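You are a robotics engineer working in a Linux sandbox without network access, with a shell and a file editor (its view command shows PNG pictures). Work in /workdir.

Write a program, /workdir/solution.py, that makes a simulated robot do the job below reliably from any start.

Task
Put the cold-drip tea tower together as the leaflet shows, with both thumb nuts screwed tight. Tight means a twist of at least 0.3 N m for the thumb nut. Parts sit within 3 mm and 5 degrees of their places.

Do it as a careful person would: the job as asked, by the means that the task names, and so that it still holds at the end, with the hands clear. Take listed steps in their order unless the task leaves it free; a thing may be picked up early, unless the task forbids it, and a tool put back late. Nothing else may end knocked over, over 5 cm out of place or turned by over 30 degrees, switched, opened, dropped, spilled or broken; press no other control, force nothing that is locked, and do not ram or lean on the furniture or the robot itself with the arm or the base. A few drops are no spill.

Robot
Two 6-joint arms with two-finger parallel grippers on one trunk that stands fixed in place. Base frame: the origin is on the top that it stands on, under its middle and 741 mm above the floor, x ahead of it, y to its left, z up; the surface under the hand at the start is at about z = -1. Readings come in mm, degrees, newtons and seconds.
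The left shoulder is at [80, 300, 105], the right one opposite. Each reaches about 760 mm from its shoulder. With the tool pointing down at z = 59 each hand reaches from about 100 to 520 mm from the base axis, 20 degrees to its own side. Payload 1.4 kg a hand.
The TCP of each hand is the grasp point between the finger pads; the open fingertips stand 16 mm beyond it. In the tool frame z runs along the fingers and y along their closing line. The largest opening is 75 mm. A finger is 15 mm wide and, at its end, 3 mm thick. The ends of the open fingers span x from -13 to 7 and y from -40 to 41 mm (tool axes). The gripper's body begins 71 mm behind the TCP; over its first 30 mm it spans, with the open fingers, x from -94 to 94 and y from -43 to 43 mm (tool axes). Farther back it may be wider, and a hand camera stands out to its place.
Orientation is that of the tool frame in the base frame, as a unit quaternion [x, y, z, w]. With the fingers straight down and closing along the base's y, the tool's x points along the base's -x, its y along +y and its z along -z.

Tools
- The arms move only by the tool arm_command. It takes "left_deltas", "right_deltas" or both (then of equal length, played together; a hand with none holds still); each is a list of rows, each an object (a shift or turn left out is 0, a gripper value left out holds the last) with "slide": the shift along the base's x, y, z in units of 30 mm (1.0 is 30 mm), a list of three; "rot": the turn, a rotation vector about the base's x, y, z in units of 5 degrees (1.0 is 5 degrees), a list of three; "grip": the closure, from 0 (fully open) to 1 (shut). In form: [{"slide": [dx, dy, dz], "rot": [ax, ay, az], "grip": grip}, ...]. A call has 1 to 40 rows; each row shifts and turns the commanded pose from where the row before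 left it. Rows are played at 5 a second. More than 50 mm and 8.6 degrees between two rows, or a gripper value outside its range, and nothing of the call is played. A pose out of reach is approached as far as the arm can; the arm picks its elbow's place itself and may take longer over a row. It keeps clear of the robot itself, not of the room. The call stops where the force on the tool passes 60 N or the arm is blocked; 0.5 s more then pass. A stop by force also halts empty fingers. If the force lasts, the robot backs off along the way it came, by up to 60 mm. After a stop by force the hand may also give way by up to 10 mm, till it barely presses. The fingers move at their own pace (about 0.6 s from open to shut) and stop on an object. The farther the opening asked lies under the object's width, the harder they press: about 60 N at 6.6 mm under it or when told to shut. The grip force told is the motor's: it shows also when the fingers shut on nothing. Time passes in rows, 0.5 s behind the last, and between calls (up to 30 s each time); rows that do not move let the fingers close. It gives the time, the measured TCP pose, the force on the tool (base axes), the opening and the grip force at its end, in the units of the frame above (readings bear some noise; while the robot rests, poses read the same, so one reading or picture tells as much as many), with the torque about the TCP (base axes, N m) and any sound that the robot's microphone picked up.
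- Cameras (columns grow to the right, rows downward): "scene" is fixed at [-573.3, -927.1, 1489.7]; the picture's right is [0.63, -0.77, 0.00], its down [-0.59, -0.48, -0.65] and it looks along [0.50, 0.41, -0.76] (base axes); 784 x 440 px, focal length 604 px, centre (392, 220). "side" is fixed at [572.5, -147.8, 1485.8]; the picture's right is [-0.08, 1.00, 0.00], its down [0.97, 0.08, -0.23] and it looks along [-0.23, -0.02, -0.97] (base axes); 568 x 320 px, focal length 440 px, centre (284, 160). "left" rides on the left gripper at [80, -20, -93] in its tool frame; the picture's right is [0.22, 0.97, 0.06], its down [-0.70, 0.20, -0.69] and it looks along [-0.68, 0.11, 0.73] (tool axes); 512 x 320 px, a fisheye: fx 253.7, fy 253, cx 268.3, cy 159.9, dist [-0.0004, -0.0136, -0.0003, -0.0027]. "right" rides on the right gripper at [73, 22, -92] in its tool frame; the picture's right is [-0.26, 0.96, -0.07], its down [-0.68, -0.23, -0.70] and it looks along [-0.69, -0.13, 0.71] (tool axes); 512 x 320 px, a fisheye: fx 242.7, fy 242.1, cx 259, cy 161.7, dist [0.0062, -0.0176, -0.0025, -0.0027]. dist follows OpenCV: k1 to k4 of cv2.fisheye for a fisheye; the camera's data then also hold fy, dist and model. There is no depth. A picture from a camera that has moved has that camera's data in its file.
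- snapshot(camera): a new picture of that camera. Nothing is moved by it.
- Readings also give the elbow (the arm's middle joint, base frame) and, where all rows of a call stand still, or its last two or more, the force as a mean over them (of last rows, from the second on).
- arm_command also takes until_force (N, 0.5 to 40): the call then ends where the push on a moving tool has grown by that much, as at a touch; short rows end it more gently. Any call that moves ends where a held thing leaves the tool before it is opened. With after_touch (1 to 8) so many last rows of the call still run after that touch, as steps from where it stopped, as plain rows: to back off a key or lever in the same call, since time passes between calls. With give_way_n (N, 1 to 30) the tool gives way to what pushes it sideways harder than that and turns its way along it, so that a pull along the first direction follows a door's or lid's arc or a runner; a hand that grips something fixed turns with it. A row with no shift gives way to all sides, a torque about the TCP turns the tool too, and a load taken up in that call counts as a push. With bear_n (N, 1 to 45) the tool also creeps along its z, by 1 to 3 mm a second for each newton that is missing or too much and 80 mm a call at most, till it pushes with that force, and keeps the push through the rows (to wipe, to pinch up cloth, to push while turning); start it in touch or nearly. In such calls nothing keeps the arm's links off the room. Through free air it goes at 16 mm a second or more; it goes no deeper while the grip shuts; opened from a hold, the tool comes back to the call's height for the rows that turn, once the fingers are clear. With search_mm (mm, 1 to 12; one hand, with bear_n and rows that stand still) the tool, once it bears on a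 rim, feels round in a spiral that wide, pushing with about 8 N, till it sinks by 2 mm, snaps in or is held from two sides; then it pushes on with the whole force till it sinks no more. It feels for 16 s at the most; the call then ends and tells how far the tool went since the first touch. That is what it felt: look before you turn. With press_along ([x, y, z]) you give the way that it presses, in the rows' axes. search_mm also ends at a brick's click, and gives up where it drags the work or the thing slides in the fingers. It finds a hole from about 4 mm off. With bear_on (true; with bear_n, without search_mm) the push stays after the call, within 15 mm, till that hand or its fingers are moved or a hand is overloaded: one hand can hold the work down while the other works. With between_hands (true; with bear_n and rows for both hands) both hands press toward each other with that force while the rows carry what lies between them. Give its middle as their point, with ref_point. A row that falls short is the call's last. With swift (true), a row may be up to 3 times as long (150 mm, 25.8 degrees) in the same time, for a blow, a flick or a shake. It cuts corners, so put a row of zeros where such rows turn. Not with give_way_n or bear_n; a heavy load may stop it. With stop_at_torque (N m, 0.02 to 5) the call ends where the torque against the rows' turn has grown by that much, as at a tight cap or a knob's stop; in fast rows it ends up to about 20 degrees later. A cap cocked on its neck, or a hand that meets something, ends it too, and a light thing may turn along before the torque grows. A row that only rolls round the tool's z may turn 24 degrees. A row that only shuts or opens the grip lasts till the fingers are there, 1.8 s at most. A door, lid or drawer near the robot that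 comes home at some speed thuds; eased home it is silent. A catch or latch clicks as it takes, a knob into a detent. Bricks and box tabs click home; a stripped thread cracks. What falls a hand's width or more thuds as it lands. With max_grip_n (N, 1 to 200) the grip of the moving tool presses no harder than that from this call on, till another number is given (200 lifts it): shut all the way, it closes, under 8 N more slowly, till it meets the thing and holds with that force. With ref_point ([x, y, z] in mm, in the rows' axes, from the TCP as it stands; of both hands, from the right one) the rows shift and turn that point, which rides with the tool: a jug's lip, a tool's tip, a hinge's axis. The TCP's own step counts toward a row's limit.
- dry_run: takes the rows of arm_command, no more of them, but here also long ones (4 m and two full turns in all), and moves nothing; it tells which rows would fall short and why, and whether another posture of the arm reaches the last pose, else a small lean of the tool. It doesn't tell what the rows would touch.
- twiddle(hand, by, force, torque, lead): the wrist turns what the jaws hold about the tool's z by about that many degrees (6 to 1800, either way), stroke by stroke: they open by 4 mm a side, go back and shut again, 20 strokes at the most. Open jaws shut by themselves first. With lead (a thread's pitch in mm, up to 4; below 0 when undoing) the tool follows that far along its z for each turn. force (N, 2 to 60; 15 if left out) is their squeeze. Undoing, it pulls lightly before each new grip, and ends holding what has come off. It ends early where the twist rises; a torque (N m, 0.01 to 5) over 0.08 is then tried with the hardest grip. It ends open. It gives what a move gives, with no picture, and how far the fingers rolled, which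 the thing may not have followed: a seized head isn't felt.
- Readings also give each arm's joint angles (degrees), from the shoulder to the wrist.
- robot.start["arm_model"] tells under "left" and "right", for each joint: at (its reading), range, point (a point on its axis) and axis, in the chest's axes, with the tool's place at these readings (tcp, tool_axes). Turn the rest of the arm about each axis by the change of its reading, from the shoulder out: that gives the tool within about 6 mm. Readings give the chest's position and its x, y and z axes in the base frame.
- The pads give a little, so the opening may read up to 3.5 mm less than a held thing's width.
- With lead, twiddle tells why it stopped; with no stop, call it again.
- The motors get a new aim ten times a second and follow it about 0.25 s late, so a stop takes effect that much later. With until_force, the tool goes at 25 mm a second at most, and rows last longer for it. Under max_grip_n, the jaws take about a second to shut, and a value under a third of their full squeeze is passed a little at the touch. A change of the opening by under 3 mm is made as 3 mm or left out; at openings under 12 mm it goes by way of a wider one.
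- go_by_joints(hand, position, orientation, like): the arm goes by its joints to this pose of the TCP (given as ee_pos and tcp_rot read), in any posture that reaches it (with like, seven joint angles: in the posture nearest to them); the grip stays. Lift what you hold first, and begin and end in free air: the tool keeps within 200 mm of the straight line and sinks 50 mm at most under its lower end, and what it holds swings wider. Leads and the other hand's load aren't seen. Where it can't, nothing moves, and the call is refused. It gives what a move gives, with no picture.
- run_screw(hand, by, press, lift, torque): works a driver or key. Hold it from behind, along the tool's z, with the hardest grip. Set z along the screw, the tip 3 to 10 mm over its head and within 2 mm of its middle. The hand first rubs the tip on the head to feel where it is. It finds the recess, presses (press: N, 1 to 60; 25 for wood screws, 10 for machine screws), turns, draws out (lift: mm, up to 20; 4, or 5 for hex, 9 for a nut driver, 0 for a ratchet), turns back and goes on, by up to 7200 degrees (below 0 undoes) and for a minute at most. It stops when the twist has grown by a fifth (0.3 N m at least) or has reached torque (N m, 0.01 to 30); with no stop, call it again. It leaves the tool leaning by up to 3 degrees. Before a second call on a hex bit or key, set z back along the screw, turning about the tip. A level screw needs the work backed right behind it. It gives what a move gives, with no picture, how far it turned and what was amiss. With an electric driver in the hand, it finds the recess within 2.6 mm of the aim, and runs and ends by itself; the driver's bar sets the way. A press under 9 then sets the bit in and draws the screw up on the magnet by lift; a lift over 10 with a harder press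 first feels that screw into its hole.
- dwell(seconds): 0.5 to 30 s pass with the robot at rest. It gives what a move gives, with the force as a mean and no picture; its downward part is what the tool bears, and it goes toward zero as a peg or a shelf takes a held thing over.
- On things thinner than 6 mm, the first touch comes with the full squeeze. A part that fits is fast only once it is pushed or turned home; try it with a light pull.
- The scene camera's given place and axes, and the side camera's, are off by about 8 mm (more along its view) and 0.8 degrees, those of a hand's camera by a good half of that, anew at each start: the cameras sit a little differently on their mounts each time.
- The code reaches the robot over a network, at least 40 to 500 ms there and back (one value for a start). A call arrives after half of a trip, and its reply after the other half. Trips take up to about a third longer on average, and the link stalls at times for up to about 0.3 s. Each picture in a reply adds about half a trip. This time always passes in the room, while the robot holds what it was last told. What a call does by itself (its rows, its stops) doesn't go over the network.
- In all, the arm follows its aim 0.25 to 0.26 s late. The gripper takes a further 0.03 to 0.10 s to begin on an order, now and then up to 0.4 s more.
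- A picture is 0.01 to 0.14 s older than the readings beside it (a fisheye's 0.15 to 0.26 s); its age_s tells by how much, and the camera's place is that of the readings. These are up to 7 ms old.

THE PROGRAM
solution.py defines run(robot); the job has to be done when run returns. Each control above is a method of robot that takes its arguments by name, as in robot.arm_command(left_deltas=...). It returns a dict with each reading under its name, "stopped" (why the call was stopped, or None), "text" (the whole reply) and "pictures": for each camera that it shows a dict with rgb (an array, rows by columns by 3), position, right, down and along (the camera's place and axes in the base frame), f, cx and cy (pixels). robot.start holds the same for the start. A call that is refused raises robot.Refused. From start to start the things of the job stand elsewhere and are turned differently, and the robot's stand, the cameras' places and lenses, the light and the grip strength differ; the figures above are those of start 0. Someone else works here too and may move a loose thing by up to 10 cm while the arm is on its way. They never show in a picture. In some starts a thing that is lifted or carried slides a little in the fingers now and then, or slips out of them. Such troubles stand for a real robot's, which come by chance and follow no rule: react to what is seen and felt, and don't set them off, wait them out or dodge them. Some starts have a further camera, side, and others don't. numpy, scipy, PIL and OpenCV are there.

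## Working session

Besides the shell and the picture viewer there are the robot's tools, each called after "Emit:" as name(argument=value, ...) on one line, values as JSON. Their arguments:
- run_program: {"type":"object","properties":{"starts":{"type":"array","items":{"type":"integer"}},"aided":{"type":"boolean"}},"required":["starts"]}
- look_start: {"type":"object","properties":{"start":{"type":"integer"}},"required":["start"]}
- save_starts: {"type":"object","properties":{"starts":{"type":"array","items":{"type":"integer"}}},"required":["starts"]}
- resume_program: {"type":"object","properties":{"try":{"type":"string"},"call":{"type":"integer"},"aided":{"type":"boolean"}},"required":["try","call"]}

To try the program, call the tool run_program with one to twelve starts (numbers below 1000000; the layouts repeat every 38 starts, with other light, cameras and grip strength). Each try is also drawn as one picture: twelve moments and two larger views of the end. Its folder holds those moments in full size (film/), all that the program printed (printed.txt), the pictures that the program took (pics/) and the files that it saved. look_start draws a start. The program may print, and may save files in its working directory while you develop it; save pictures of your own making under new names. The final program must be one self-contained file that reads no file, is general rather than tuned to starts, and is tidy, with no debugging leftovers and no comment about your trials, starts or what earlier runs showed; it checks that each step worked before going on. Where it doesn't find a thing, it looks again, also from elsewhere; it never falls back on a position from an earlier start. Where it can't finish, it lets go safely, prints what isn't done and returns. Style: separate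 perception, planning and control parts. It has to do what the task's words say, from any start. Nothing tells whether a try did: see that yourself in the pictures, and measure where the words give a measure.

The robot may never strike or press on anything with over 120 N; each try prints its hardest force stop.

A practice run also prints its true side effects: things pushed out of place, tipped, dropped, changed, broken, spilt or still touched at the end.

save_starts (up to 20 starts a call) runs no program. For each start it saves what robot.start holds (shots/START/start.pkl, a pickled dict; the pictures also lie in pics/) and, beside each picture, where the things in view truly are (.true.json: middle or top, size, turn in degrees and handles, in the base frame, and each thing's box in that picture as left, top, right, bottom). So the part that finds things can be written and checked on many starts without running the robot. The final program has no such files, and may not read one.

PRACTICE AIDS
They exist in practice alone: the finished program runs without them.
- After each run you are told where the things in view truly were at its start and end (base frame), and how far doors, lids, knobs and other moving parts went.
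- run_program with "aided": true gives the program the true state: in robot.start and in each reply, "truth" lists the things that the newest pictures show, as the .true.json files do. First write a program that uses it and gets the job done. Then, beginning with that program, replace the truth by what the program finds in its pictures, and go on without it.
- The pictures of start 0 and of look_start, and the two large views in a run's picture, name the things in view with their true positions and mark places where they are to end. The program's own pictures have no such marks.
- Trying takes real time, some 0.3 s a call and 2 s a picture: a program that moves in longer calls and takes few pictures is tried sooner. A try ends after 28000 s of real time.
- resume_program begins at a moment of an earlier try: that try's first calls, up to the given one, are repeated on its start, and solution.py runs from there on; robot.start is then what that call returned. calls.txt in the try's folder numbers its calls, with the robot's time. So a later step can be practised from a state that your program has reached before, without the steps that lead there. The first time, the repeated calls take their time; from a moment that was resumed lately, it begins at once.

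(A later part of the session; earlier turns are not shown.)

```bash
cd /workdir && wc -l src/*.py && cat dev/mk.sh && cat src/g_finding.py
```

```text
   127 src/a_geometry.py
   183 src/b_robot.py
   255 src/c_kit.py
   117 src/d_pictures.py
   121 src/e_belief.py
   278 src/f_tracking.py
   137 src/g_finding.py
    38 src/h_terrain.py
   188 src/m_paths.py
   255 src/n_plans.py
    54 src/o_viewpoints.py
   169 src/s_control.py
   114 src/t_scout.py
   292 src/u_handling.py
    99 src/v_job.py
  2427 total
#!/bin/bash
cd /workdir; cat src/*.py dev/aid.py dev/h4.py dev/$1.py > solution.py; python -m py_compile solution.py


# =============================================================================
# Perception: finding parts on the table
# =============================================================================

def grid(low, high, step):
    """Points (x, y, 0) in rows along x."""
    x, y = np.meshgrid(*(np.arange(a, b + step / 2, step) for a, b in zip(low, high)))
    return np.dstack([x, y, 0 * x])


CELL = 4.0
CELLS = grid((-80, -900), (800, 900), CELL)
ARM_PLATES = (np.abs(CELLS[..., 0] - 60) < 44) & (np.abs(np.abs(CELLS[..., 1]) - 300) < 110)
BOARD_SPOTS = grid((-45, -9), (45, 9), 18).reshape(-1, 3) + 10 * EZ


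def at_cells(image, points):
    """The values that a map of the table has under some points."""
    return sample(np.asarray(image, np.float32), (points - CELLS[0, 0])[..., :2] / CELL)


def view_quality(rays):
    """How well a spot on the table shows at the end of a ray from a camera."""
    distance = norm(rays)
    return np.minimum(300 / distance, 1.3) ** 2 * np.clip(-2 * rays[..., 2] / distance, 0, 1)


def top_view(belief, view):
    """For each cell of the table, how bare it looks and how well it is in view."""
    camera = view.camera(belief)
    if view.table is None:
        pixels = grid((0, 0), view.lens.size, 4)[..., :2]
        rays = view.lens.rays(pixels)
        depth = (camera[2, 3] - belief.level) / np.maximum(-rays @ camera[2, :3], 0.1)
        free = view.unblocked(belief, rays * depth[..., None])
        hand = ~past_the_hand(view.lens, belief.mount(view.hand), view.gaps[view.hand], rays)
        hand = ndimage.binary_erosion(hand & view.lens.shows(pixels), iterations=3)
        view.table = view.picture.bareness(pixels[hand], pixels[free]), np.float32(free)
    bare, free = view.table[0], view.table[1].copy()
    for part, (frame, scale) in view.poses(belief, belief.parts).items():
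        for corners in (apply(frame, scale * hull) for hull in part.shape.hulls):
            if corners[:, 2].min() > 0:
                cv2.fillConvexPoly(free, cv2.convexHull(np.int32(view.lens.project(corners) / 4 + 0.5)), 0)
    spots = CELLS + (belief.level + 8) * EZ
    pixels = view.lens.project(apply(inverse(camera), spots))
    shown = (sample(free, pixels / 4) > 0.99) & ~ARM_PLATES
    return sample(bare, pixels), shown * view_quality(spots - camera[:3, 3])


def beside_parts(belief, parts, points):
    """The level distance from points on the table to the nearest of some parts that stand on it."""
    flat, best = points.reshape(-1, 3) * [1, 1, 0], np.full(points.shape[:-1], 999.0)
    for part in parts:
        frame = belief.frame(part)
        local = apply(inverse(frame), flat + (frame[2, 3] + 4) * EZ) / belief.scale
        best = np.minimum(best, belief.scale * part.shape.distance(local).reshape(best.shape))
    return best


class Finder:
    """Looks for parts in a set of views: first as blots on the bare table, then by their edges."""

    WITHIN_REACH = (np.abs(CELLS[..., 1]) < 760) & (CELLS[..., 0] < 740)

    def __init__(self, tracker, views):
        self.tracker, self.belief, self.views = tracker, tracker.belief, views
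        looks, self.qualities = np.swapaxes([top_view(self.belief, view) for view in views], 0, 1)
        self.cover = self.qualities.sum(0)
        self.bare = (looks * self.qualities).sum(0) / (self.cover + 1e-6)
        self.apart = beside_parts(self.belief, [p for p in self.belief.parts if p.carrier == TABLE], CELLS)

    def blot_scores(self, inside, around):
        """How much the table is covered under one mask and bare under another, about each cell."""
        known, means = (self.cover > 0.08) & (self.apart > 3), []
        for mask, otherwise in ((inside, 1.3), (around, 0.5)):
            total, share = (cv2.filter2D(np.float32(image), -1, mask / mask.sum())
                            for image in (known * self.bare, known))
            means.append((total + 0.4 * (1 - share) * otherwise) / (0.4 + 0.6 * share))
        inner, outer = means
        return np.maximum(1 - inner / (outer + 0.01), 0) ** 2 * np.minimum(outer, 1) ** 4 * (self.apart > 8)

    def peaks(self, scores, yaws, most):
        best, which = blur(np.max(scores, 0), 1.2), np.argmax(scores, 0)
        cells = np.argwhere((best == ndimage.maximum_filter(best, 13)) & (best > 0.03) & self.WITHIN_REACH)
        return [upright(CELLS[cell] + self.belief.level * EZ, yaws[which[cell]])
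                for cell in sorted(map(tuple, cells), key=lambda cell: -best[cell])[:most]]

    def guesses(self, kind):
        """Poses at which a kind of part might stand."""
        shape, scale = SHAPES[kind], self.belief.scale
        window = grid((-140, -140), (140, 140), CELL) / scale
        if shape.radius > 50:
            yaws, rim = np.arange(0, 180, 4) * DEG, 14 if kind == "base" else 6
            away = [shape.distance(apply(upright(4 * EZ, -yaw), window)).T for yaw in yaws]
            return self.peaks([self.blot_scores(d <= 0, (d > rim) & (d < rim + 14)) for d in away], yaws, 4)
        away = norm(window)
        frames = self.peaks([self.blot_scores(away < r, (away > 1.7 * r) & (away < 1.7 * r + 14))
                             for r in (12, 17, 22)], [0, 0, 0], 11)
        for board in self.belief.parts:
            if (board.kind, kind) == ("board", "sleeve"):
                frames += list(self.belief.frame(board) @ pose(BOARD_SPOTS * scale))
        return frames

    def try_at(self, part, frame):
        """Fits a part near a pose in the views that show it best, and tells how well it fits."""
        spots = frame[:3, 3] + part.shape.radius * grid((-0.6, -0.6), (0.6, 0.6), 0.3)
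        quality = np.array([at_cells(each, spots).mean() for each in self.qualities])
        wide, matches = part is self.belief.base, [Match(0, 25)]
        self.belief.put(part, TABLE, frame, on_table(12 if wide else 5, 4 * DEG * (part.shape.radius > 50)))
        for i in np.argsort(-quality)[:min((quality > 0.03).sum(), 8 if wide else 3)]:
            self.belief.arm_moved(self.views[i].hand, np.inf)
            self.tracker.fit(self.views[i], [part])
            matches.append(self.views[i].match(part))
            if Match.pooled(matches[1:]).share < 0.36 and matches[-1].missed:
                break
        return Match.pooled(matches).share

    def locate(self, parts):
        """Tries each kind at each guess, and shares out the sites so that the parts fit best."""
        record, sites, gains = self.belief.saved(), [], collections.defaultdict(float)
        for part in {part.kind: part for part in parts}.values():
            for guess in self.guesses(part.kind):
                gain = (self.try_at(part, guess) - 0.62) * (1 if part.kind in ("nut", "lid") else 2)
                frame = self.belief.frame(part)
                self.belief.restore(record)
                if gain > 0:
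                    site = next((i for i, frames in enumerate(sites)
                                 if any(norm((frame - other)[:2, 3]) < 16 for other in frames.values())), len(sites))
                    sites += [{}] * (site == len(sites))
                    if gain > gains[part.kind, site]:
                        gains[part.kind, site], sites[site][part.kind] = gain, frame
        table = np.array([[gains[part.kind, site] for site in range(len(sites))] for part in parts])
        for i, site in zip(*linear_sum_assignment(table.reshape(len(parts), len(sites)), maximize=True)):
            if table[i, site] > 0:
                self.try_at(parts[i], sites[site][parts[i].kind])
```

```bash
cd /workdir && cat dev/g3.py dev/lib.py dev/e3.py dev/h4.py dev/ed.py dev/n.sh
```

```text
from lib import *
np.set_printoptions(precision=1)
def report(b,T):
    O=tobjs(T,tscale(T)); out=[]
    for p in b.kit:
        if not p.located: out.append(p.kind+':MISSING'); continue
        k,G=min(O,key=lambda o:norm(o[1][:2,3]-b.frame(p)[:2,3])+5*(o[0]!=p.kind)); d=norm(G[:2,3]-b.frame(p)[:2,3])
        out.append('%.0f'%d if k==p.kind and d<12 else '%s:WRONG(%s %.0f)'%(p.kind,k,d))
    return ' '.join(out)
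def detect(L,N):
    s0=L[0][2]; b=Belief(s0); tr=Tracker(b); t0=time.time()
    J={h:b.models[h].rest_joints for h in HANDS}
    for h in HANDS: tr.fit(View(h,Lens(s0['pictures'][h]),J,dict(left=75,right=75),Picture(s0['pictures'][h]['rgb'])),[FINGERS])
    V=[logview(L,n) for n in N]
    for group in (b.kit[:1],b.kit[1:4],b.kit[4:]): Finder(tr,V).locate(group)
    print(len(N),'time %.0f'%(time.time()-t0),report(b,s0['truth'])); return b,V
if __name__=='__main__':
  for run in sys.argv[1:]:
    L=getlog('017_start'+run); N=[i for i,e in enumerate(L) if 'rec' in e[2]]; print(run); detect(L,N[:10]); detect(L,N[:20])
import os; os.environ['OPENBLAS_NUM_THREADS']='1'
import glob as _g
for _f in sorted(_g.glob('/workdir/src/*.py'))+['/workdir/dev/aid.py']: exec(compile(open(_f).read(),_f,'exec'))
import pickle,json,glob,os,sys,time
from common import load,truth
from cam import camT,proj,projc
from mont import mont
np.set_printoptions(precision=2,suppress=True,linewidth=200)
rpose=read_pose
def getlog(run): return pickle.load(open(f'/workdir/runs/{run}/log.pkl','rb'))
def logview(L,n):
    o=L[n][2]; d=o['rec']; shot=dict(o['pictures'][d['hand']])
    if isinstance(shot['rgb'],str): shot['rgb']=np.ascontiguousarray(cv2.imread(shot['rgb'])[...,::-1])
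    return View(d['hand'],Lens(shot),d['joints'],d['gaps'],Picture(shot['rgb']))
def setparts(b,parts):
    for p,(k,c,l) in zip(b.kit,parts): p.carrier=b.kit[c] if isinstance(c,int) else c; p.local=l
def recview(L,n):
    d=L[n][2]['rec']; b=Belief(L[0][2]); b.covariance*=0; v=logview(L,n)
    if 'matches' in d:
        setparts(b,d['parts']); b.state=d['state'].copy(); v.matches={p:Match(*m) for p,m in zip(b.kit,d['matches'])}; return b,v
    P=[]
    for k,c,l in d['parts']: P.append([p for p in b.kit if p.kind==k and p not in P][0])
    b.state[:62]=d['state'][:62]
    for i,(p,(k,c,l)) in enumerate(zip(P,d['parts'])): p.carrier=P[c] if isinstance(c,int) else c; p.local=l; b.state[p.slot]=d['state'][62+6*i:68+6*i]
    return b,v
def ck(run,tag='0'):
    d=pickle.load(open(f'/workdir/runs/{run}/ck_{tag}.pkl','rb')); b=Belief(getlog(run)[0][2]); setparts(b,d['parts']); b.state,b.covariance=d['state'],d['cov']; H={}
    for k,v in d['heaps'].items(): H[k]=Heap.__new__(Heap); H[k].__dict__.update(v)
    return b,H
def report(b,T):
    O=tobjs(T,tscale(T)); out=[]
    for p in b.kit:
        if not p.located: out.append(p.kind+':MISSING'); continue
        k,G=min(O,key=lambda o:norm(o[1][:2,3]-b.frame(p)[:2,3])+5*(o[0]!=p.kind)); d=norm(G[:2,3]-b.frame(p)[:2,3])
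        out.append('%.0f'%d if k==p.kind and d<12 else '%s:?(%s %.0f)'%(p.kind,k,d))
    return ' '.join(out)
def profile(b,v,part,R,z0,z1,k=12):
    F,s=v.poses(b,[part])[part]; eye=inverse(F)[:3,3]; side=unit(np.cross(EZ,eye))
    x,z=np.meshgrid(np.arange(-R,R,1/k),np.arange(z1,z0,-1/k)); P=x[...,None]*side+z[...,None]*EZ
    u=v.lens.project(apply(F,P.reshape(-1,3)*s)).reshape(x.shape+(2,)).astype(np.float32)
    im=cv2.remap(np.clip(255*(v.picture.rgb[...,::-1]/255.)**.7,0,255).astype(np.uint8),u,None,cv2.INTER_CUBIC)
    pts=part.shape.outline(eye/s)[0]; n=unit(eye*[1,1,0]); e=eye/s; t=(-e@n)/((pts-e)@n); q=e+t[:,None]*(pts-e)
    for p in q: cv2.circle(im,(int((p@side+R)*k),int((z1-p[2])*k)),1,(255,0,255),-1)
    for zz in range(int(np.ceil(z0/5)*5),int(z1),5): cv2.line(im,(0,int((z1-zz)*k)),(8,int((z1-zz)*k)),(0,255,255)); cv2.putText(im,str(zz),(10,int((z1-zz)*k)+4),0,.35,(0,255,255))
    return im
def world(st):
    s0=load(st); T=truth(st); b=Belief(s0); s=tscale(T); b.state[60]=s; b.state[61]=tlevel(T,s)
    for k,F in tobjs(T,s): b.put([p for p in b.kit if p.kind==k and not p.located][0],TABLE,F,on_table(1))
    reg=(TruthTerrain(T).distance((CELLS+20*EZ).reshape(-1,3)).reshape(CELLS.shape[:2])<8)|(CELLS[...,1]<min(-520,min(F[1,3] for k,F in tobjs(T,s))-70))
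    return s0,T,b,[Heap(reg,150,295)]
_co=Job.carry_out
def carry_out(s,step): checkpoint(s.rig,str(STEPS.index(step))); say('STEP',step.name,'t%.0f'%s.rig.robot.last['time'],'cpu%.0f'%time.process_time()); _co(s,step)
Job.carry_out=carry_out
_pk=Handler.pick
def pick(s,p): say('pick',p.hand,'tilt %.0f cost %.1f'%(-np.arcsin(p.grasp[2,0])/DEG,p.cost),'to table' if p.site.carrier==TABLE else ''); _pk(s,p)
Handler.pick=pick
def tn(r):
    N=[t for t in r.truth if t['name']=='thumb nut' and t['centre'][2]>150]; B=[t for t in r.truth if 'base' in t['name']]
    return ' '.join('%d'%((t['yaw']-B[0]['yaw'])%360) for t in N) if B else ''
for nm in ('turn_freely','turn_with_feeling'):
    def w(s,f=getattr(Screwer,nm),nm=nm):
        n=len(s.twists); r=f(s); say('  ',nm,r,'h%.1f gap%.1f'%(s.height,s.arm.gap),' '.join('%d'%(100*t) for t in s.twists[n:] or [s.arm.twist]),'|',tn(s.rig.robot)); return r
    setattr(Screwer,nm,w)
RESUME=None
def main(robot):
    if RESUME: rig,_=resume(robot,*RESUME); job=Job(rig); job.to_do=STEPS[int(RESUME[1]):]
    else: rig=Rig(robot); job=Job(rig); job.scout.survey()
    job.assemble()

import pickle,os,traceback
np.set_printoptions(precision=1,suppress=True,linewidth=200,floatmode='fixed')
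def say(*a): open('notes.txt','a').write(' '.join(str(x) for x in a)+'\n')
_print=print
def print(*a): say('PRINT',*a); _print(*a)
class Spy:
    def __init__(s,r): s.r=r; s.start=r.start; s.Refused=r.Refused; s.log=[('start',{},r.start)]; s.last=r.start; s.truth=r.start.get('truth',[])
    def __getattr__(s,name):
        def f(**k):
            o=getattr(s.r,name)(**k); c=dict(o); c['pictures']={}
            if name=='snapshot':
                os.makedirs('rgb',exist_ok=True); h=k['camera']; cv2.imwrite('rgb/%04d.png'%len(s.log),o['pictures'][h]['rgb'][...,::-1]); c['pictures'][h]={**o['pictures'][h],'rgb':os.path.abspath('rgb/%04d.png'%len(s.log))}
            s.log.append((name,k,c)); s.truth=o.get('truth',s.truth)
            if 'time' in o: s.last=o
            if o.get('stopped') or 'out of reach' in o['text'] or 'sound' in o['text'] or 'heard' in o['text']: say('  !!',len(s.log)-1,name,o.get('stopped'),[l for l in o['text'].split('\n') if not l.startswith(('left','right','chest','time'))])
            return o
        return f
def tcmp(rig,part):
    F=rig.frame(part); c=apply(F,(0,0,part.shape.height*rig.belief.scale/2)); T=[t for t in rig.robot.truth if KIND.get(t['name'])==part.kind]
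    if not T: return ''
    t=min(T,key=lambda t:norm(np.array(t['centre'])-c)); return 'err%s%s'%(c-t['centre'],' tilt%s'%t['tilt'] if t.get('tilt') else '')
def placings(b): return [(p.kind,b.kit.index(p.carrier) if isinstance(p.carrier,Part) else p.carrier,p.local) for p in b.kit]
_look=Rig.look
def look(s,hand,*a,**k):
    v=_look(s,hand,*a,**k); n=len(s.robot.log)-1; b=s.belief
    s.robot.log[-1][2]['rec']=dict(hand=hand,joints=v.joints,gaps=v.gaps,state=b.state.copy(),parts=placings(b),matches=[tuple(v.match(p)) for p in b.kit]); txt=''
    for p in b.parts:
        if p.carrier in HANDS or (a and p in a[0]):
            R=inverse(s.frame(b.base))@s.frame(p) if b.base.located else pose(); m=v.match(p)
            txt+=' | %s %d%%/%d %s lean %.1f %s'%(p.kind,100*m.share,m.length,R[:3,3]/b.scale,lean_of(R)/DEG,tcmp(s,p))
    if v.match(b.base).length: txt+=' | base %d%% %s'%(100*v.match(b.base).share,tcmp(s,b.base))
    say('  look',n,hand[0],'t%.0f gap%.1f'%(s.robot.last['time'],s.arms[hand].gap),np.array(s.arms[hand].reply[hand+'_wrist_force']),txt)
    return v
Rig.look=look
_send=Arm.send
def send(s,*a,**k):
    c=s.command; r=_send(s,*a,**k); s.robot.log[-1][2].update(cmd=c,lag=s.lag); return r
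Arm.send=send
def checkpoint(rig,tag,**more):
    r=rig.robot; b=rig.belief
    d=dict(n=len(r.log)-1,state=b.state,cov=b.covariance,parts=placings(b),more=more,
           arms={h:{k:getattr(a,k) for k in('command','read_joints','slack','lag')} for h,a in rig.arms.items()},heaps={k:h.__dict__ for k,h in rig.heaps.items() if isinstance(k,str)})
    pickle.dump(d,open('ck_%s.pkl'%tag,'wb')); say('CHECKPOINT',tag,d['n'])
def restore_belief(b,d):
    for p,(k,c,l) in zip(b.kit,d['parts']): p.carrier=b.kit[c] if isinstance(c,int) else c; p.local=l
    b.state,b.covariance=d['state'],d['cov']; H={}
    for k,v in d['heaps'].items(): H[k]=Heap.__new__(Heap); H[k].__dict__.update(v)
    return H
def resume(robot,run,tag):
    d=pickle.load(open('/workdir/runs/%s/ck_%s.pkl'%(run,tag),'rb')); L=pickle.load(open('/workdir/runs/%s/log.pkl'%run,'rb'))[:d['n']+1]
    robot.start=L[0][2]; robot.log=L; rig=Rig(robot); rig.heaps=restore_belief(rig.belief,d); rig.finger_looks=dict.fromkeys(HANDS,0)
    robot.last=[o for _,_,o in L if 'left_ee_pos' in o][-1]; robot.truth=[o.get('truth',[]) for _,_,o in L][-1]
    for h in HANDS: rig.arms[h].__dict__.update(d['arms'][h]); rig.arms[h].reply=robot.last
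    return rig,d['more']
def run(robot):
    spy=Spy(robot); t0=time.time()
    try: main(spy)
    except Exception: say(traceback.format_exc()); _print(traceback.format_exc()[-400:])
    finally:
        pickle.dump(spy.log,open('log.pkl','wb')); say('real',time.time()-t0)
def sub(p,*pairs):
    p='/workdir/'+p; s=open(p).read()
    for a,b in pairs:
        assert a in s,(p,a); s=s.replace(a,b)
    open(p,'w').write(s)
def cut(p,a,b,new):
    p='/workdir/'+p; s=open(p).read(); i=s.index(a); j=s.index(b,i) if b else len(s); open(p,'w').write(s[:i]+new+s[j:])
#!/bin/bash
# n.sh RUN FROM TO
awk -v a=$2 -v b=$3 '/^  look|^  !!/{n=$2} n>=a && n<=b' /workdir/runs/$1/notes.txt | grep -v "^  survey\|CHECKPOINT\|^  File\|^    \|^Trace" | sed 's/in base//; s/  */ /g' | cut -c1-${4:-170}
```

```bash
cd /workdir && cat src/a_geometry.py src/b_robot.py
```

```text
"""Assembles the cold-drip tea tower with two arms.

Units are mm, radians and newtons.  Poses are 4x4 matrices in the base frame.
The file has these parts: geometry, models (robot and kit), perception,
planning, control, and the job itself.
"""
import collections
import copy
import functools
import itertools
import time

import cv2
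import numpy as np
from scipy import ndimage
from scipy.optimize import linear_sum_assignment
from scipy.spatial.transform import Rotation

HANDS = ("left", "right")
DEG = np.pi / 180
EX, EY, EZ = np.eye(3)


class Trouble(Exception):
    """A step could not be done or did not work."""


def other_hand(hand):
    return HANDS[1 - HANDS.index(hand)]


# =============================================================================
# Geometry
# =============================================================================

def norm(v):
    return np.sqrt(np.einsum("...i,...i", v, v))


def unit(v):
    v = np.asarray(v, float)
    return v / (norm(v)[..., None] + 1e-12)


def wrap(angle, period=2 * np.pi):
    return (angle + period / 2) % period - period / 2


def corner_distance(a, b):
    """The signed distance to a corner, from those to its two faces."""
    return np.hypot(np.maximum(a, 0), np.maximum(b, 0)) + np.minimum(np.maximum(a, b), 0)


def turn(vector):
    """Rotation matrices of rotation vectors."""
    v = np.asarray(vector, float)
    angle = norm(v)[..., None, None] + 1e-12
    k = np.zeros(v.shape[:-1] + (3, 3))
    k[..., 2, 1], k[..., 0, 2], k[..., 1, 0] = v[..., 0], v[..., 1], v[..., 2]
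    k = (k - k.swapaxes(-1, -2)) / angle
    return np.eye(3) + np.sin(angle) * k + (1 - np.cos(angle)) * (k @ k)


def turn_about(axis, angle):
    return turn(np.multiply.outer(angle, axis))


def turn_vector(rotation):
    return Rotation.from_matrix(rotation).as_rotvec()


def pose(position=(0, 0, 0), rotation=np.eye(3)):
    position, rotation = np.asarray(position, float), np.asarray(rotation)
    shape = np.broadcast_shapes(position.shape[:-1], rotation.shape[:-2])
    out = np.zeros(shape + (4, 4))
    out[..., :3, :3], out[..., :3, 3], out[..., 3, 3] = rotation, position, 1
    return out


def upright(position, yaw=0.0):
    return pose(position, turn_about(EZ, yaw))


def inverse(frame):
    back = frame[..., :3, :3].swapaxes(-1, -2)
    return pose(-(back @ frame[..., :3, 3:])[..., 0], back)


def apply(frame, points):
    """Maps a point (3) or points (n, 3) by one frame or by a stack of frames."""
    points = np.asarray(points, float)
    if points.ndim == 1:
        return frame[..., :3, :3] @ points + frame[..., :3, 3]
    return points @ frame[..., :3, :3].swapaxes(-1, -2) + frame[..., None, :3, 3]


def shifted(frame, shift):
    return pose(frame[..., :3, 3] + shift, frame[..., :3, :3])


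def nudged(frame, step):
    """The frame shifted by step[:3] and turned by step[3:] about its own origin."""
    return pose(frame[..., :3, 3] + step[..., :3], turn(step[..., 3:]) @ frame[..., :3, :3])


def step_between(start, end):
    """The step for which nudged(start, step) is end."""
    return np.r_[end[:3, 3] - start[:3, 3], turn_vector(end[:3, :3] @ start[:3, :3].T)]


def swung(frame, pivot, vector):
    """The frame turned by a rotation vector about a point."""
    return pose(pivot, turn(vector)) @ shifted(frame, -np.asarray(pivot))


def yaw_of(frame):
    return np.arctan2(frame[1, 0], frame[0, 0])


def lean_of(frame):
    return np.arccos(np.clip(frame[2, 2], -1, 1))


def tool_rotation(heading, tilt, roll=0.0):
    """Fingers pointing down, then tilted up towards a heading; they close level at roll 0."""
    down = np.diag([-1.0, 1.0, -1.0])
    return turn_about(EZ, heading) @ turn_about(-EY, tilt) @ down @ turn_about(EZ, roll)


# =============================================================================
# Model of the robot
# =============================================================================

class Kinematics:
    """Closed-form kinematics of one arm; joints are stacked along the last axis."""

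    SHOULDER = np.array([20.0, 0.0, 105.0])
    UPPER_ARM = np.array([0.0, 0.0, 264.0])
    FOREARM = np.array([245.0, 0.0, 60.0])
    WRIST = np.array([0.0, 0.0, -74.0])
    TOOL = np.array([44.0, 0.0, 166.3])
    FLIP = np.diag([-1.0, 1.0, -1.0])
    LOW = np.array([-146, -86, 4, -87, -80, -116]) * DEG
    HIGH = np.array([146, 116, 172, 87, 80, 116]) * DEG

    def __init__(self, hand):
        self.foot = np.array([60.0, 300.0 if hand == "left" else -300.0, 0.0])

    def frames(self, q):
        """Frames of upper arm, forearm, wrist, hand motor and tool."""
        q = np.moveaxis(np.asarray(q, float), -1, 0)
        swivel = turn_about(EZ, q[0])
        upper = swivel @ turn_about(EY, q[1])
        fore = swivel @ turn_about(EY, q[1] + q[2] - np.pi / 2)
        wrist = swivel @ turn_about(EY, q[1] + q[2] + q[3] - np.pi)
        motor = wrist @ turn_about(-EX, q[4])
        tool = motor @ turn_about(-EZ, q[5]) @ self.FLIP
        shoulder = self.foot + swivel @ self.SHOULDER
        elbow = shoulder + upper @ self.UPPER_ARM
        hinge = elbow + fore @ self.FOREARM
        centre = hinge + wrist @ self.WRIST
        return (pose(shoulder, upper), pose(elbow, fore), pose(hinge, wrist),
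                pose(centre, motor), pose(centre + tool @ self.TOOL, tool))

    def tool(self, q):
        return self.frames(q)[-1]

    def axes(self, q):
        """A point on each joint's axis, the axes, and the links' frames."""
        upper, fore, wrist, motor, tool = frames = self.frames(q)
        zero = 0 * tool[..., :3, 3]
        points = [self.foot + zero] + [f[..., :3, 3] for f in (upper, fore, wrist, motor, motor)]
        axes = [EZ + zero] + 3 * [upper[..., :3, 1]] + [-wrist[..., :3, 0], tool[..., :3, 2]]
        return np.stack(points, -2), np.stack(axes, -2), frames

    def jacobian(self, q):
        points, axes, frames = self.axes(q)
        slide = np.cross(axes, frames[-1][..., None, :3, 3] - points)
        return np.concatenate([slide, axes], -1).swapaxes(-1, -2)

    def solve(self, tool):
        """Joints for tool poses, and their room to the limits (below 0: out of reach)."""
        rotation = tool[..., :3, :3]
        centre = tool[..., :3, 3] - rotation @ self.TOOL - self.foot
        swivel = np.arctan2(centre[..., 1], centre[..., 0])
        m = turn_about(EZ, -swivel) @ rotation @ self.FLIP
        pitch = np.arctan2(m[..., 0, 2], m[..., 2, 2])
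        side = np.arcsin(np.clip(m[..., 1, 2], -1, 1))
        roll = -np.arctan2(m[..., 1, 0], m[..., 1, 1])
        radius = np.hypot(centre[..., 0], centre[..., 1])
        out = radius - self.SHOULDER[0] - self.WRIST[2] * np.sin(pitch)
        up = centre[..., 2] - self.SHOULDER[2] - self.WRIST[2] * np.cos(pitch)
        a, b = norm(self.UPPER_ARM), norm(self.FOREARM)
        cosine = (out ** 2 + up ** 2 - a * a - b * b) / (2 * a * b)
        bend = np.arccos(np.clip(cosine, -1, 1))
        lift = np.arctan2(out, up) - np.arctan2(b * np.sin(bend), a + b * np.cos(bend))
        elbow = bend + np.arctan2(self.FOREARM[2], self.FOREARM[0])
        q = np.stack([swivel, lift, elbow, wrap(pitch + np.pi - lift - elbow), side, roll], -1)
        room = np.minimum(q - self.LOW, self.HIGH - q).min(-1)
        room = np.minimum(room, (bend - 12 * DEG) / 2 - np.maximum(cosine - 1, 0))
        return q, np.minimum(room, (radius - 70) / 200)


class ArmModel(Kinematics):
    """Where tool and camera truly are, given the joints as read and the arm's errors."""

    OFFSET, FLEX, STAND, MOUNT, DRIFT = (slice(i, i + 6) for i in range(0, 30, 6))
    USUAL = np.r_[np.zeros(6), np.array([0, 0.05, 0.05, 0.36, 0.38, 0]) * DEG,
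                  0, 0, 0, 0, -0.95 * DEG, 0, np.zeros(12)]
    SPREAD = np.r_[np.array([0.6, 0.6, 0.7, 2.2, 1.8, 1.8]) * DEG,
                   np.array([0, 0.015, 0.03, 0.06, 0.12, 0]) * DEG,
                   3, 3, 3, np.array([0.15, 0.35, 0.05]) * DEG,
                   6, 3, 6, np.array([0.3, 0.3, 0.2]) * DEG,
                   np.array([0.07, 0.05, 0.05, 0.09, 0.1, 0.1]) * DEG]
    PLAY = np.array([0.12, 0, 0, 0.11, 0.13, 0.03]) * DEG
    MASSES = [(1.47, (0, 0, 130)), (0.98, (122, 0, 54)), (0.47, (54, 0, -60)),
              (0.40, (0, 0, -5)), (0.65, (-35, 0, -95))]

    def __init__(self, hand, start):
        super().__init__(hand)
        self.rest = read_pose(start, hand)
        self.rest_joints = self.solve(self.rest)[0]
        self.rest_load = self.load(self.rest_joints)
        self.bracket = inverse(self.rest) @ camera_pose(start["pictures"][hand])

    def load(self, q):
        """The torques that the arm's own weight puts on its joints, in N m."""
        points, axes, frames = self.axes(q)
        torque = np.zeros(np.shape(q))
        for i, ((mass, centre), frame) in enumerate(zip(self.MASSES, frames)):
            lever = apply(frame, centre)[..., None, :] - points
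            twist = lever[..., 0] * axes[..., 1] - lever[..., 1] * axes[..., 0]
            torque[..., :i + 2] += 0.00981 * mass * twist[..., :i + 2]
        return torque

    def bend(self, load, errors):
        return errors[..., self.OFFSET] + errors[..., self.FLEX] * load + self.PLAY * np.tanh(load / 0.05)

    def stand(self, errors):
        """The arm's own frame, which is set so that the TCP reads about true at rest."""
        tip = self.tool(self.rest_joints + self.bend(self.rest_load, errors))[..., :3, 3]
        return nudged(pose(self.rest[:3, 3]), errors[..., self.STAND]) @ pose(-tip)

    def true_frames(self, q, errors):
        stand = self.stand(errors)
        bent = q + self.bend(self.load(q), errors) + errors[..., self.DRIFT]
        return [stand @ frame for frame in self.frames(bent)]

    def joints_for(self, tool, errors):
        """The joints to be read when the tool truly is at a pose, and their room."""
        bent, room = self.solve(inverse(self.stand(errors)) @ tool)
        q = bent - self.bend(self.load(bent - errors[self.OFFSET]), errors) - errors[self.DRIFT]
        return q, np.minimum(room, self.solve(self.tool(q))[1])

    def mount(self, errors):
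        return nudged(self.bracket, errors[..., self.MOUNT])


def read_pose(reply, hand):
    return pose(reply[hand + "_ee_pos"], Rotation.from_quat(reply[hand + "_tcp_rot"]).as_matrix())


def camera_pose(picture):
    axes = np.array([picture["right"], picture["down"], picture["along"]], float).T
    return pose(picture["position"], Rotation.from_matrix(axes).as_matrix())


def beads(start, end, radius, count):
    """Spheres (x, y, z, r) along a line."""
    return np.c_[np.linspace(start, end, count), np.broadcast_to(radius, count)]


TRUNK_BODY = np.r_[beads((0, 0, 0), (0, 0, 60), 70, 2), beads((0, 0, 120), (0, 0, 760), 38, 17)]
UPPER_ARM_BODY = beads((0, 0, 10), (0, 0, 264), [52, 42, 36, 36, 36, 42, 52], 7)
FOREARM_BODY = beads((20, 0, 50), (245, 0, 60), [48, 36, 33, 33, 33, 33, 36, 44], 8)
WRIST_BODY = np.array([[30, 0, -30, 36], [60, 0, -74, 42.0]])
PALM_BODY = np.concatenate([beads((-44, 0, -172), (-44, 0, -105), 35, 4), [[-82, 0, -98, 20]]]
                           + [beads((-5, y, -77), (-83, y, -77), 15, 5) for y in (-33, -11, 11, 33)])
FINGER_BODY = np.concatenate(
    [beads((6 - r, r, z), (far, r, z), r, 3) for z, r, far in
     ((15, 1.5, -3), (10, 2, -7), (4, 2.5, -12), (-4, 3.2, -19), (-13, 4.2, -26), (-24, 6.5, -34), (-37, 9.5, -44))]
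    + [beads((-2, y, -55), (-87, y, -57), 9, 6) for y in (9, 20)] + [[[-62, 13, -48, 10]]])
ROUGH_HAND_BODY = np.array([[0, 0, -10, 50], [-40, 0, -75, 75], [-44, 0, -160, 40], [70, 0, -105, 55.0]])
FINGER_OUTLINE = np.array([[-57.6, 2.7, -43], [-25.2, 0.4, -7], [-5.7, -0.4, 13.6], [3.8, 0.1, 16.4],
                           [6, 2.6, 16.7], [6.3, 7.6, -12.3], [6.1, 25, -53.5], [1.4, 27.1, -61.7]])
PAD = np.array([-2.0, 0.0, 6.0])


def both_fingers(rows, gap):
    """Points or spheres of one finger, repeated for the two fingers at an opening."""
    one, other = rows.copy(), rows.copy()
    one[:, 1], other[:, 1] = rows[:, 1] + gap / 2, -rows[:, 1] - gap / 2
    return np.r_[one, other]


def hand_body(gap, camera):
    """Spheres, in the tool frame, that cover fingers, palm, camera and its stalk."""
    housing = apply(camera, (0, 0, -12))
    return np.r_[both_fingers(FINGER_BODY, gap), PALM_BODY, [[*housing, 16]],
                 beads((-10, 0, -125), housing, 7, 7)]


def moved(frame, spheres):
    centres = apply(frame, spheres[:, :3])
    return np.concatenate([centres, np.broadcast_to(spheres[:, 3:], centres.shape[:-1] + (1,))], -1)


def arm_body(frames):
    links = UPPER_ARM_BODY, FOREARM_BODY, WRIST_BODY
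    return np.concatenate([moved(frame, link) for frame, link in zip(frames, links)], -2)
```

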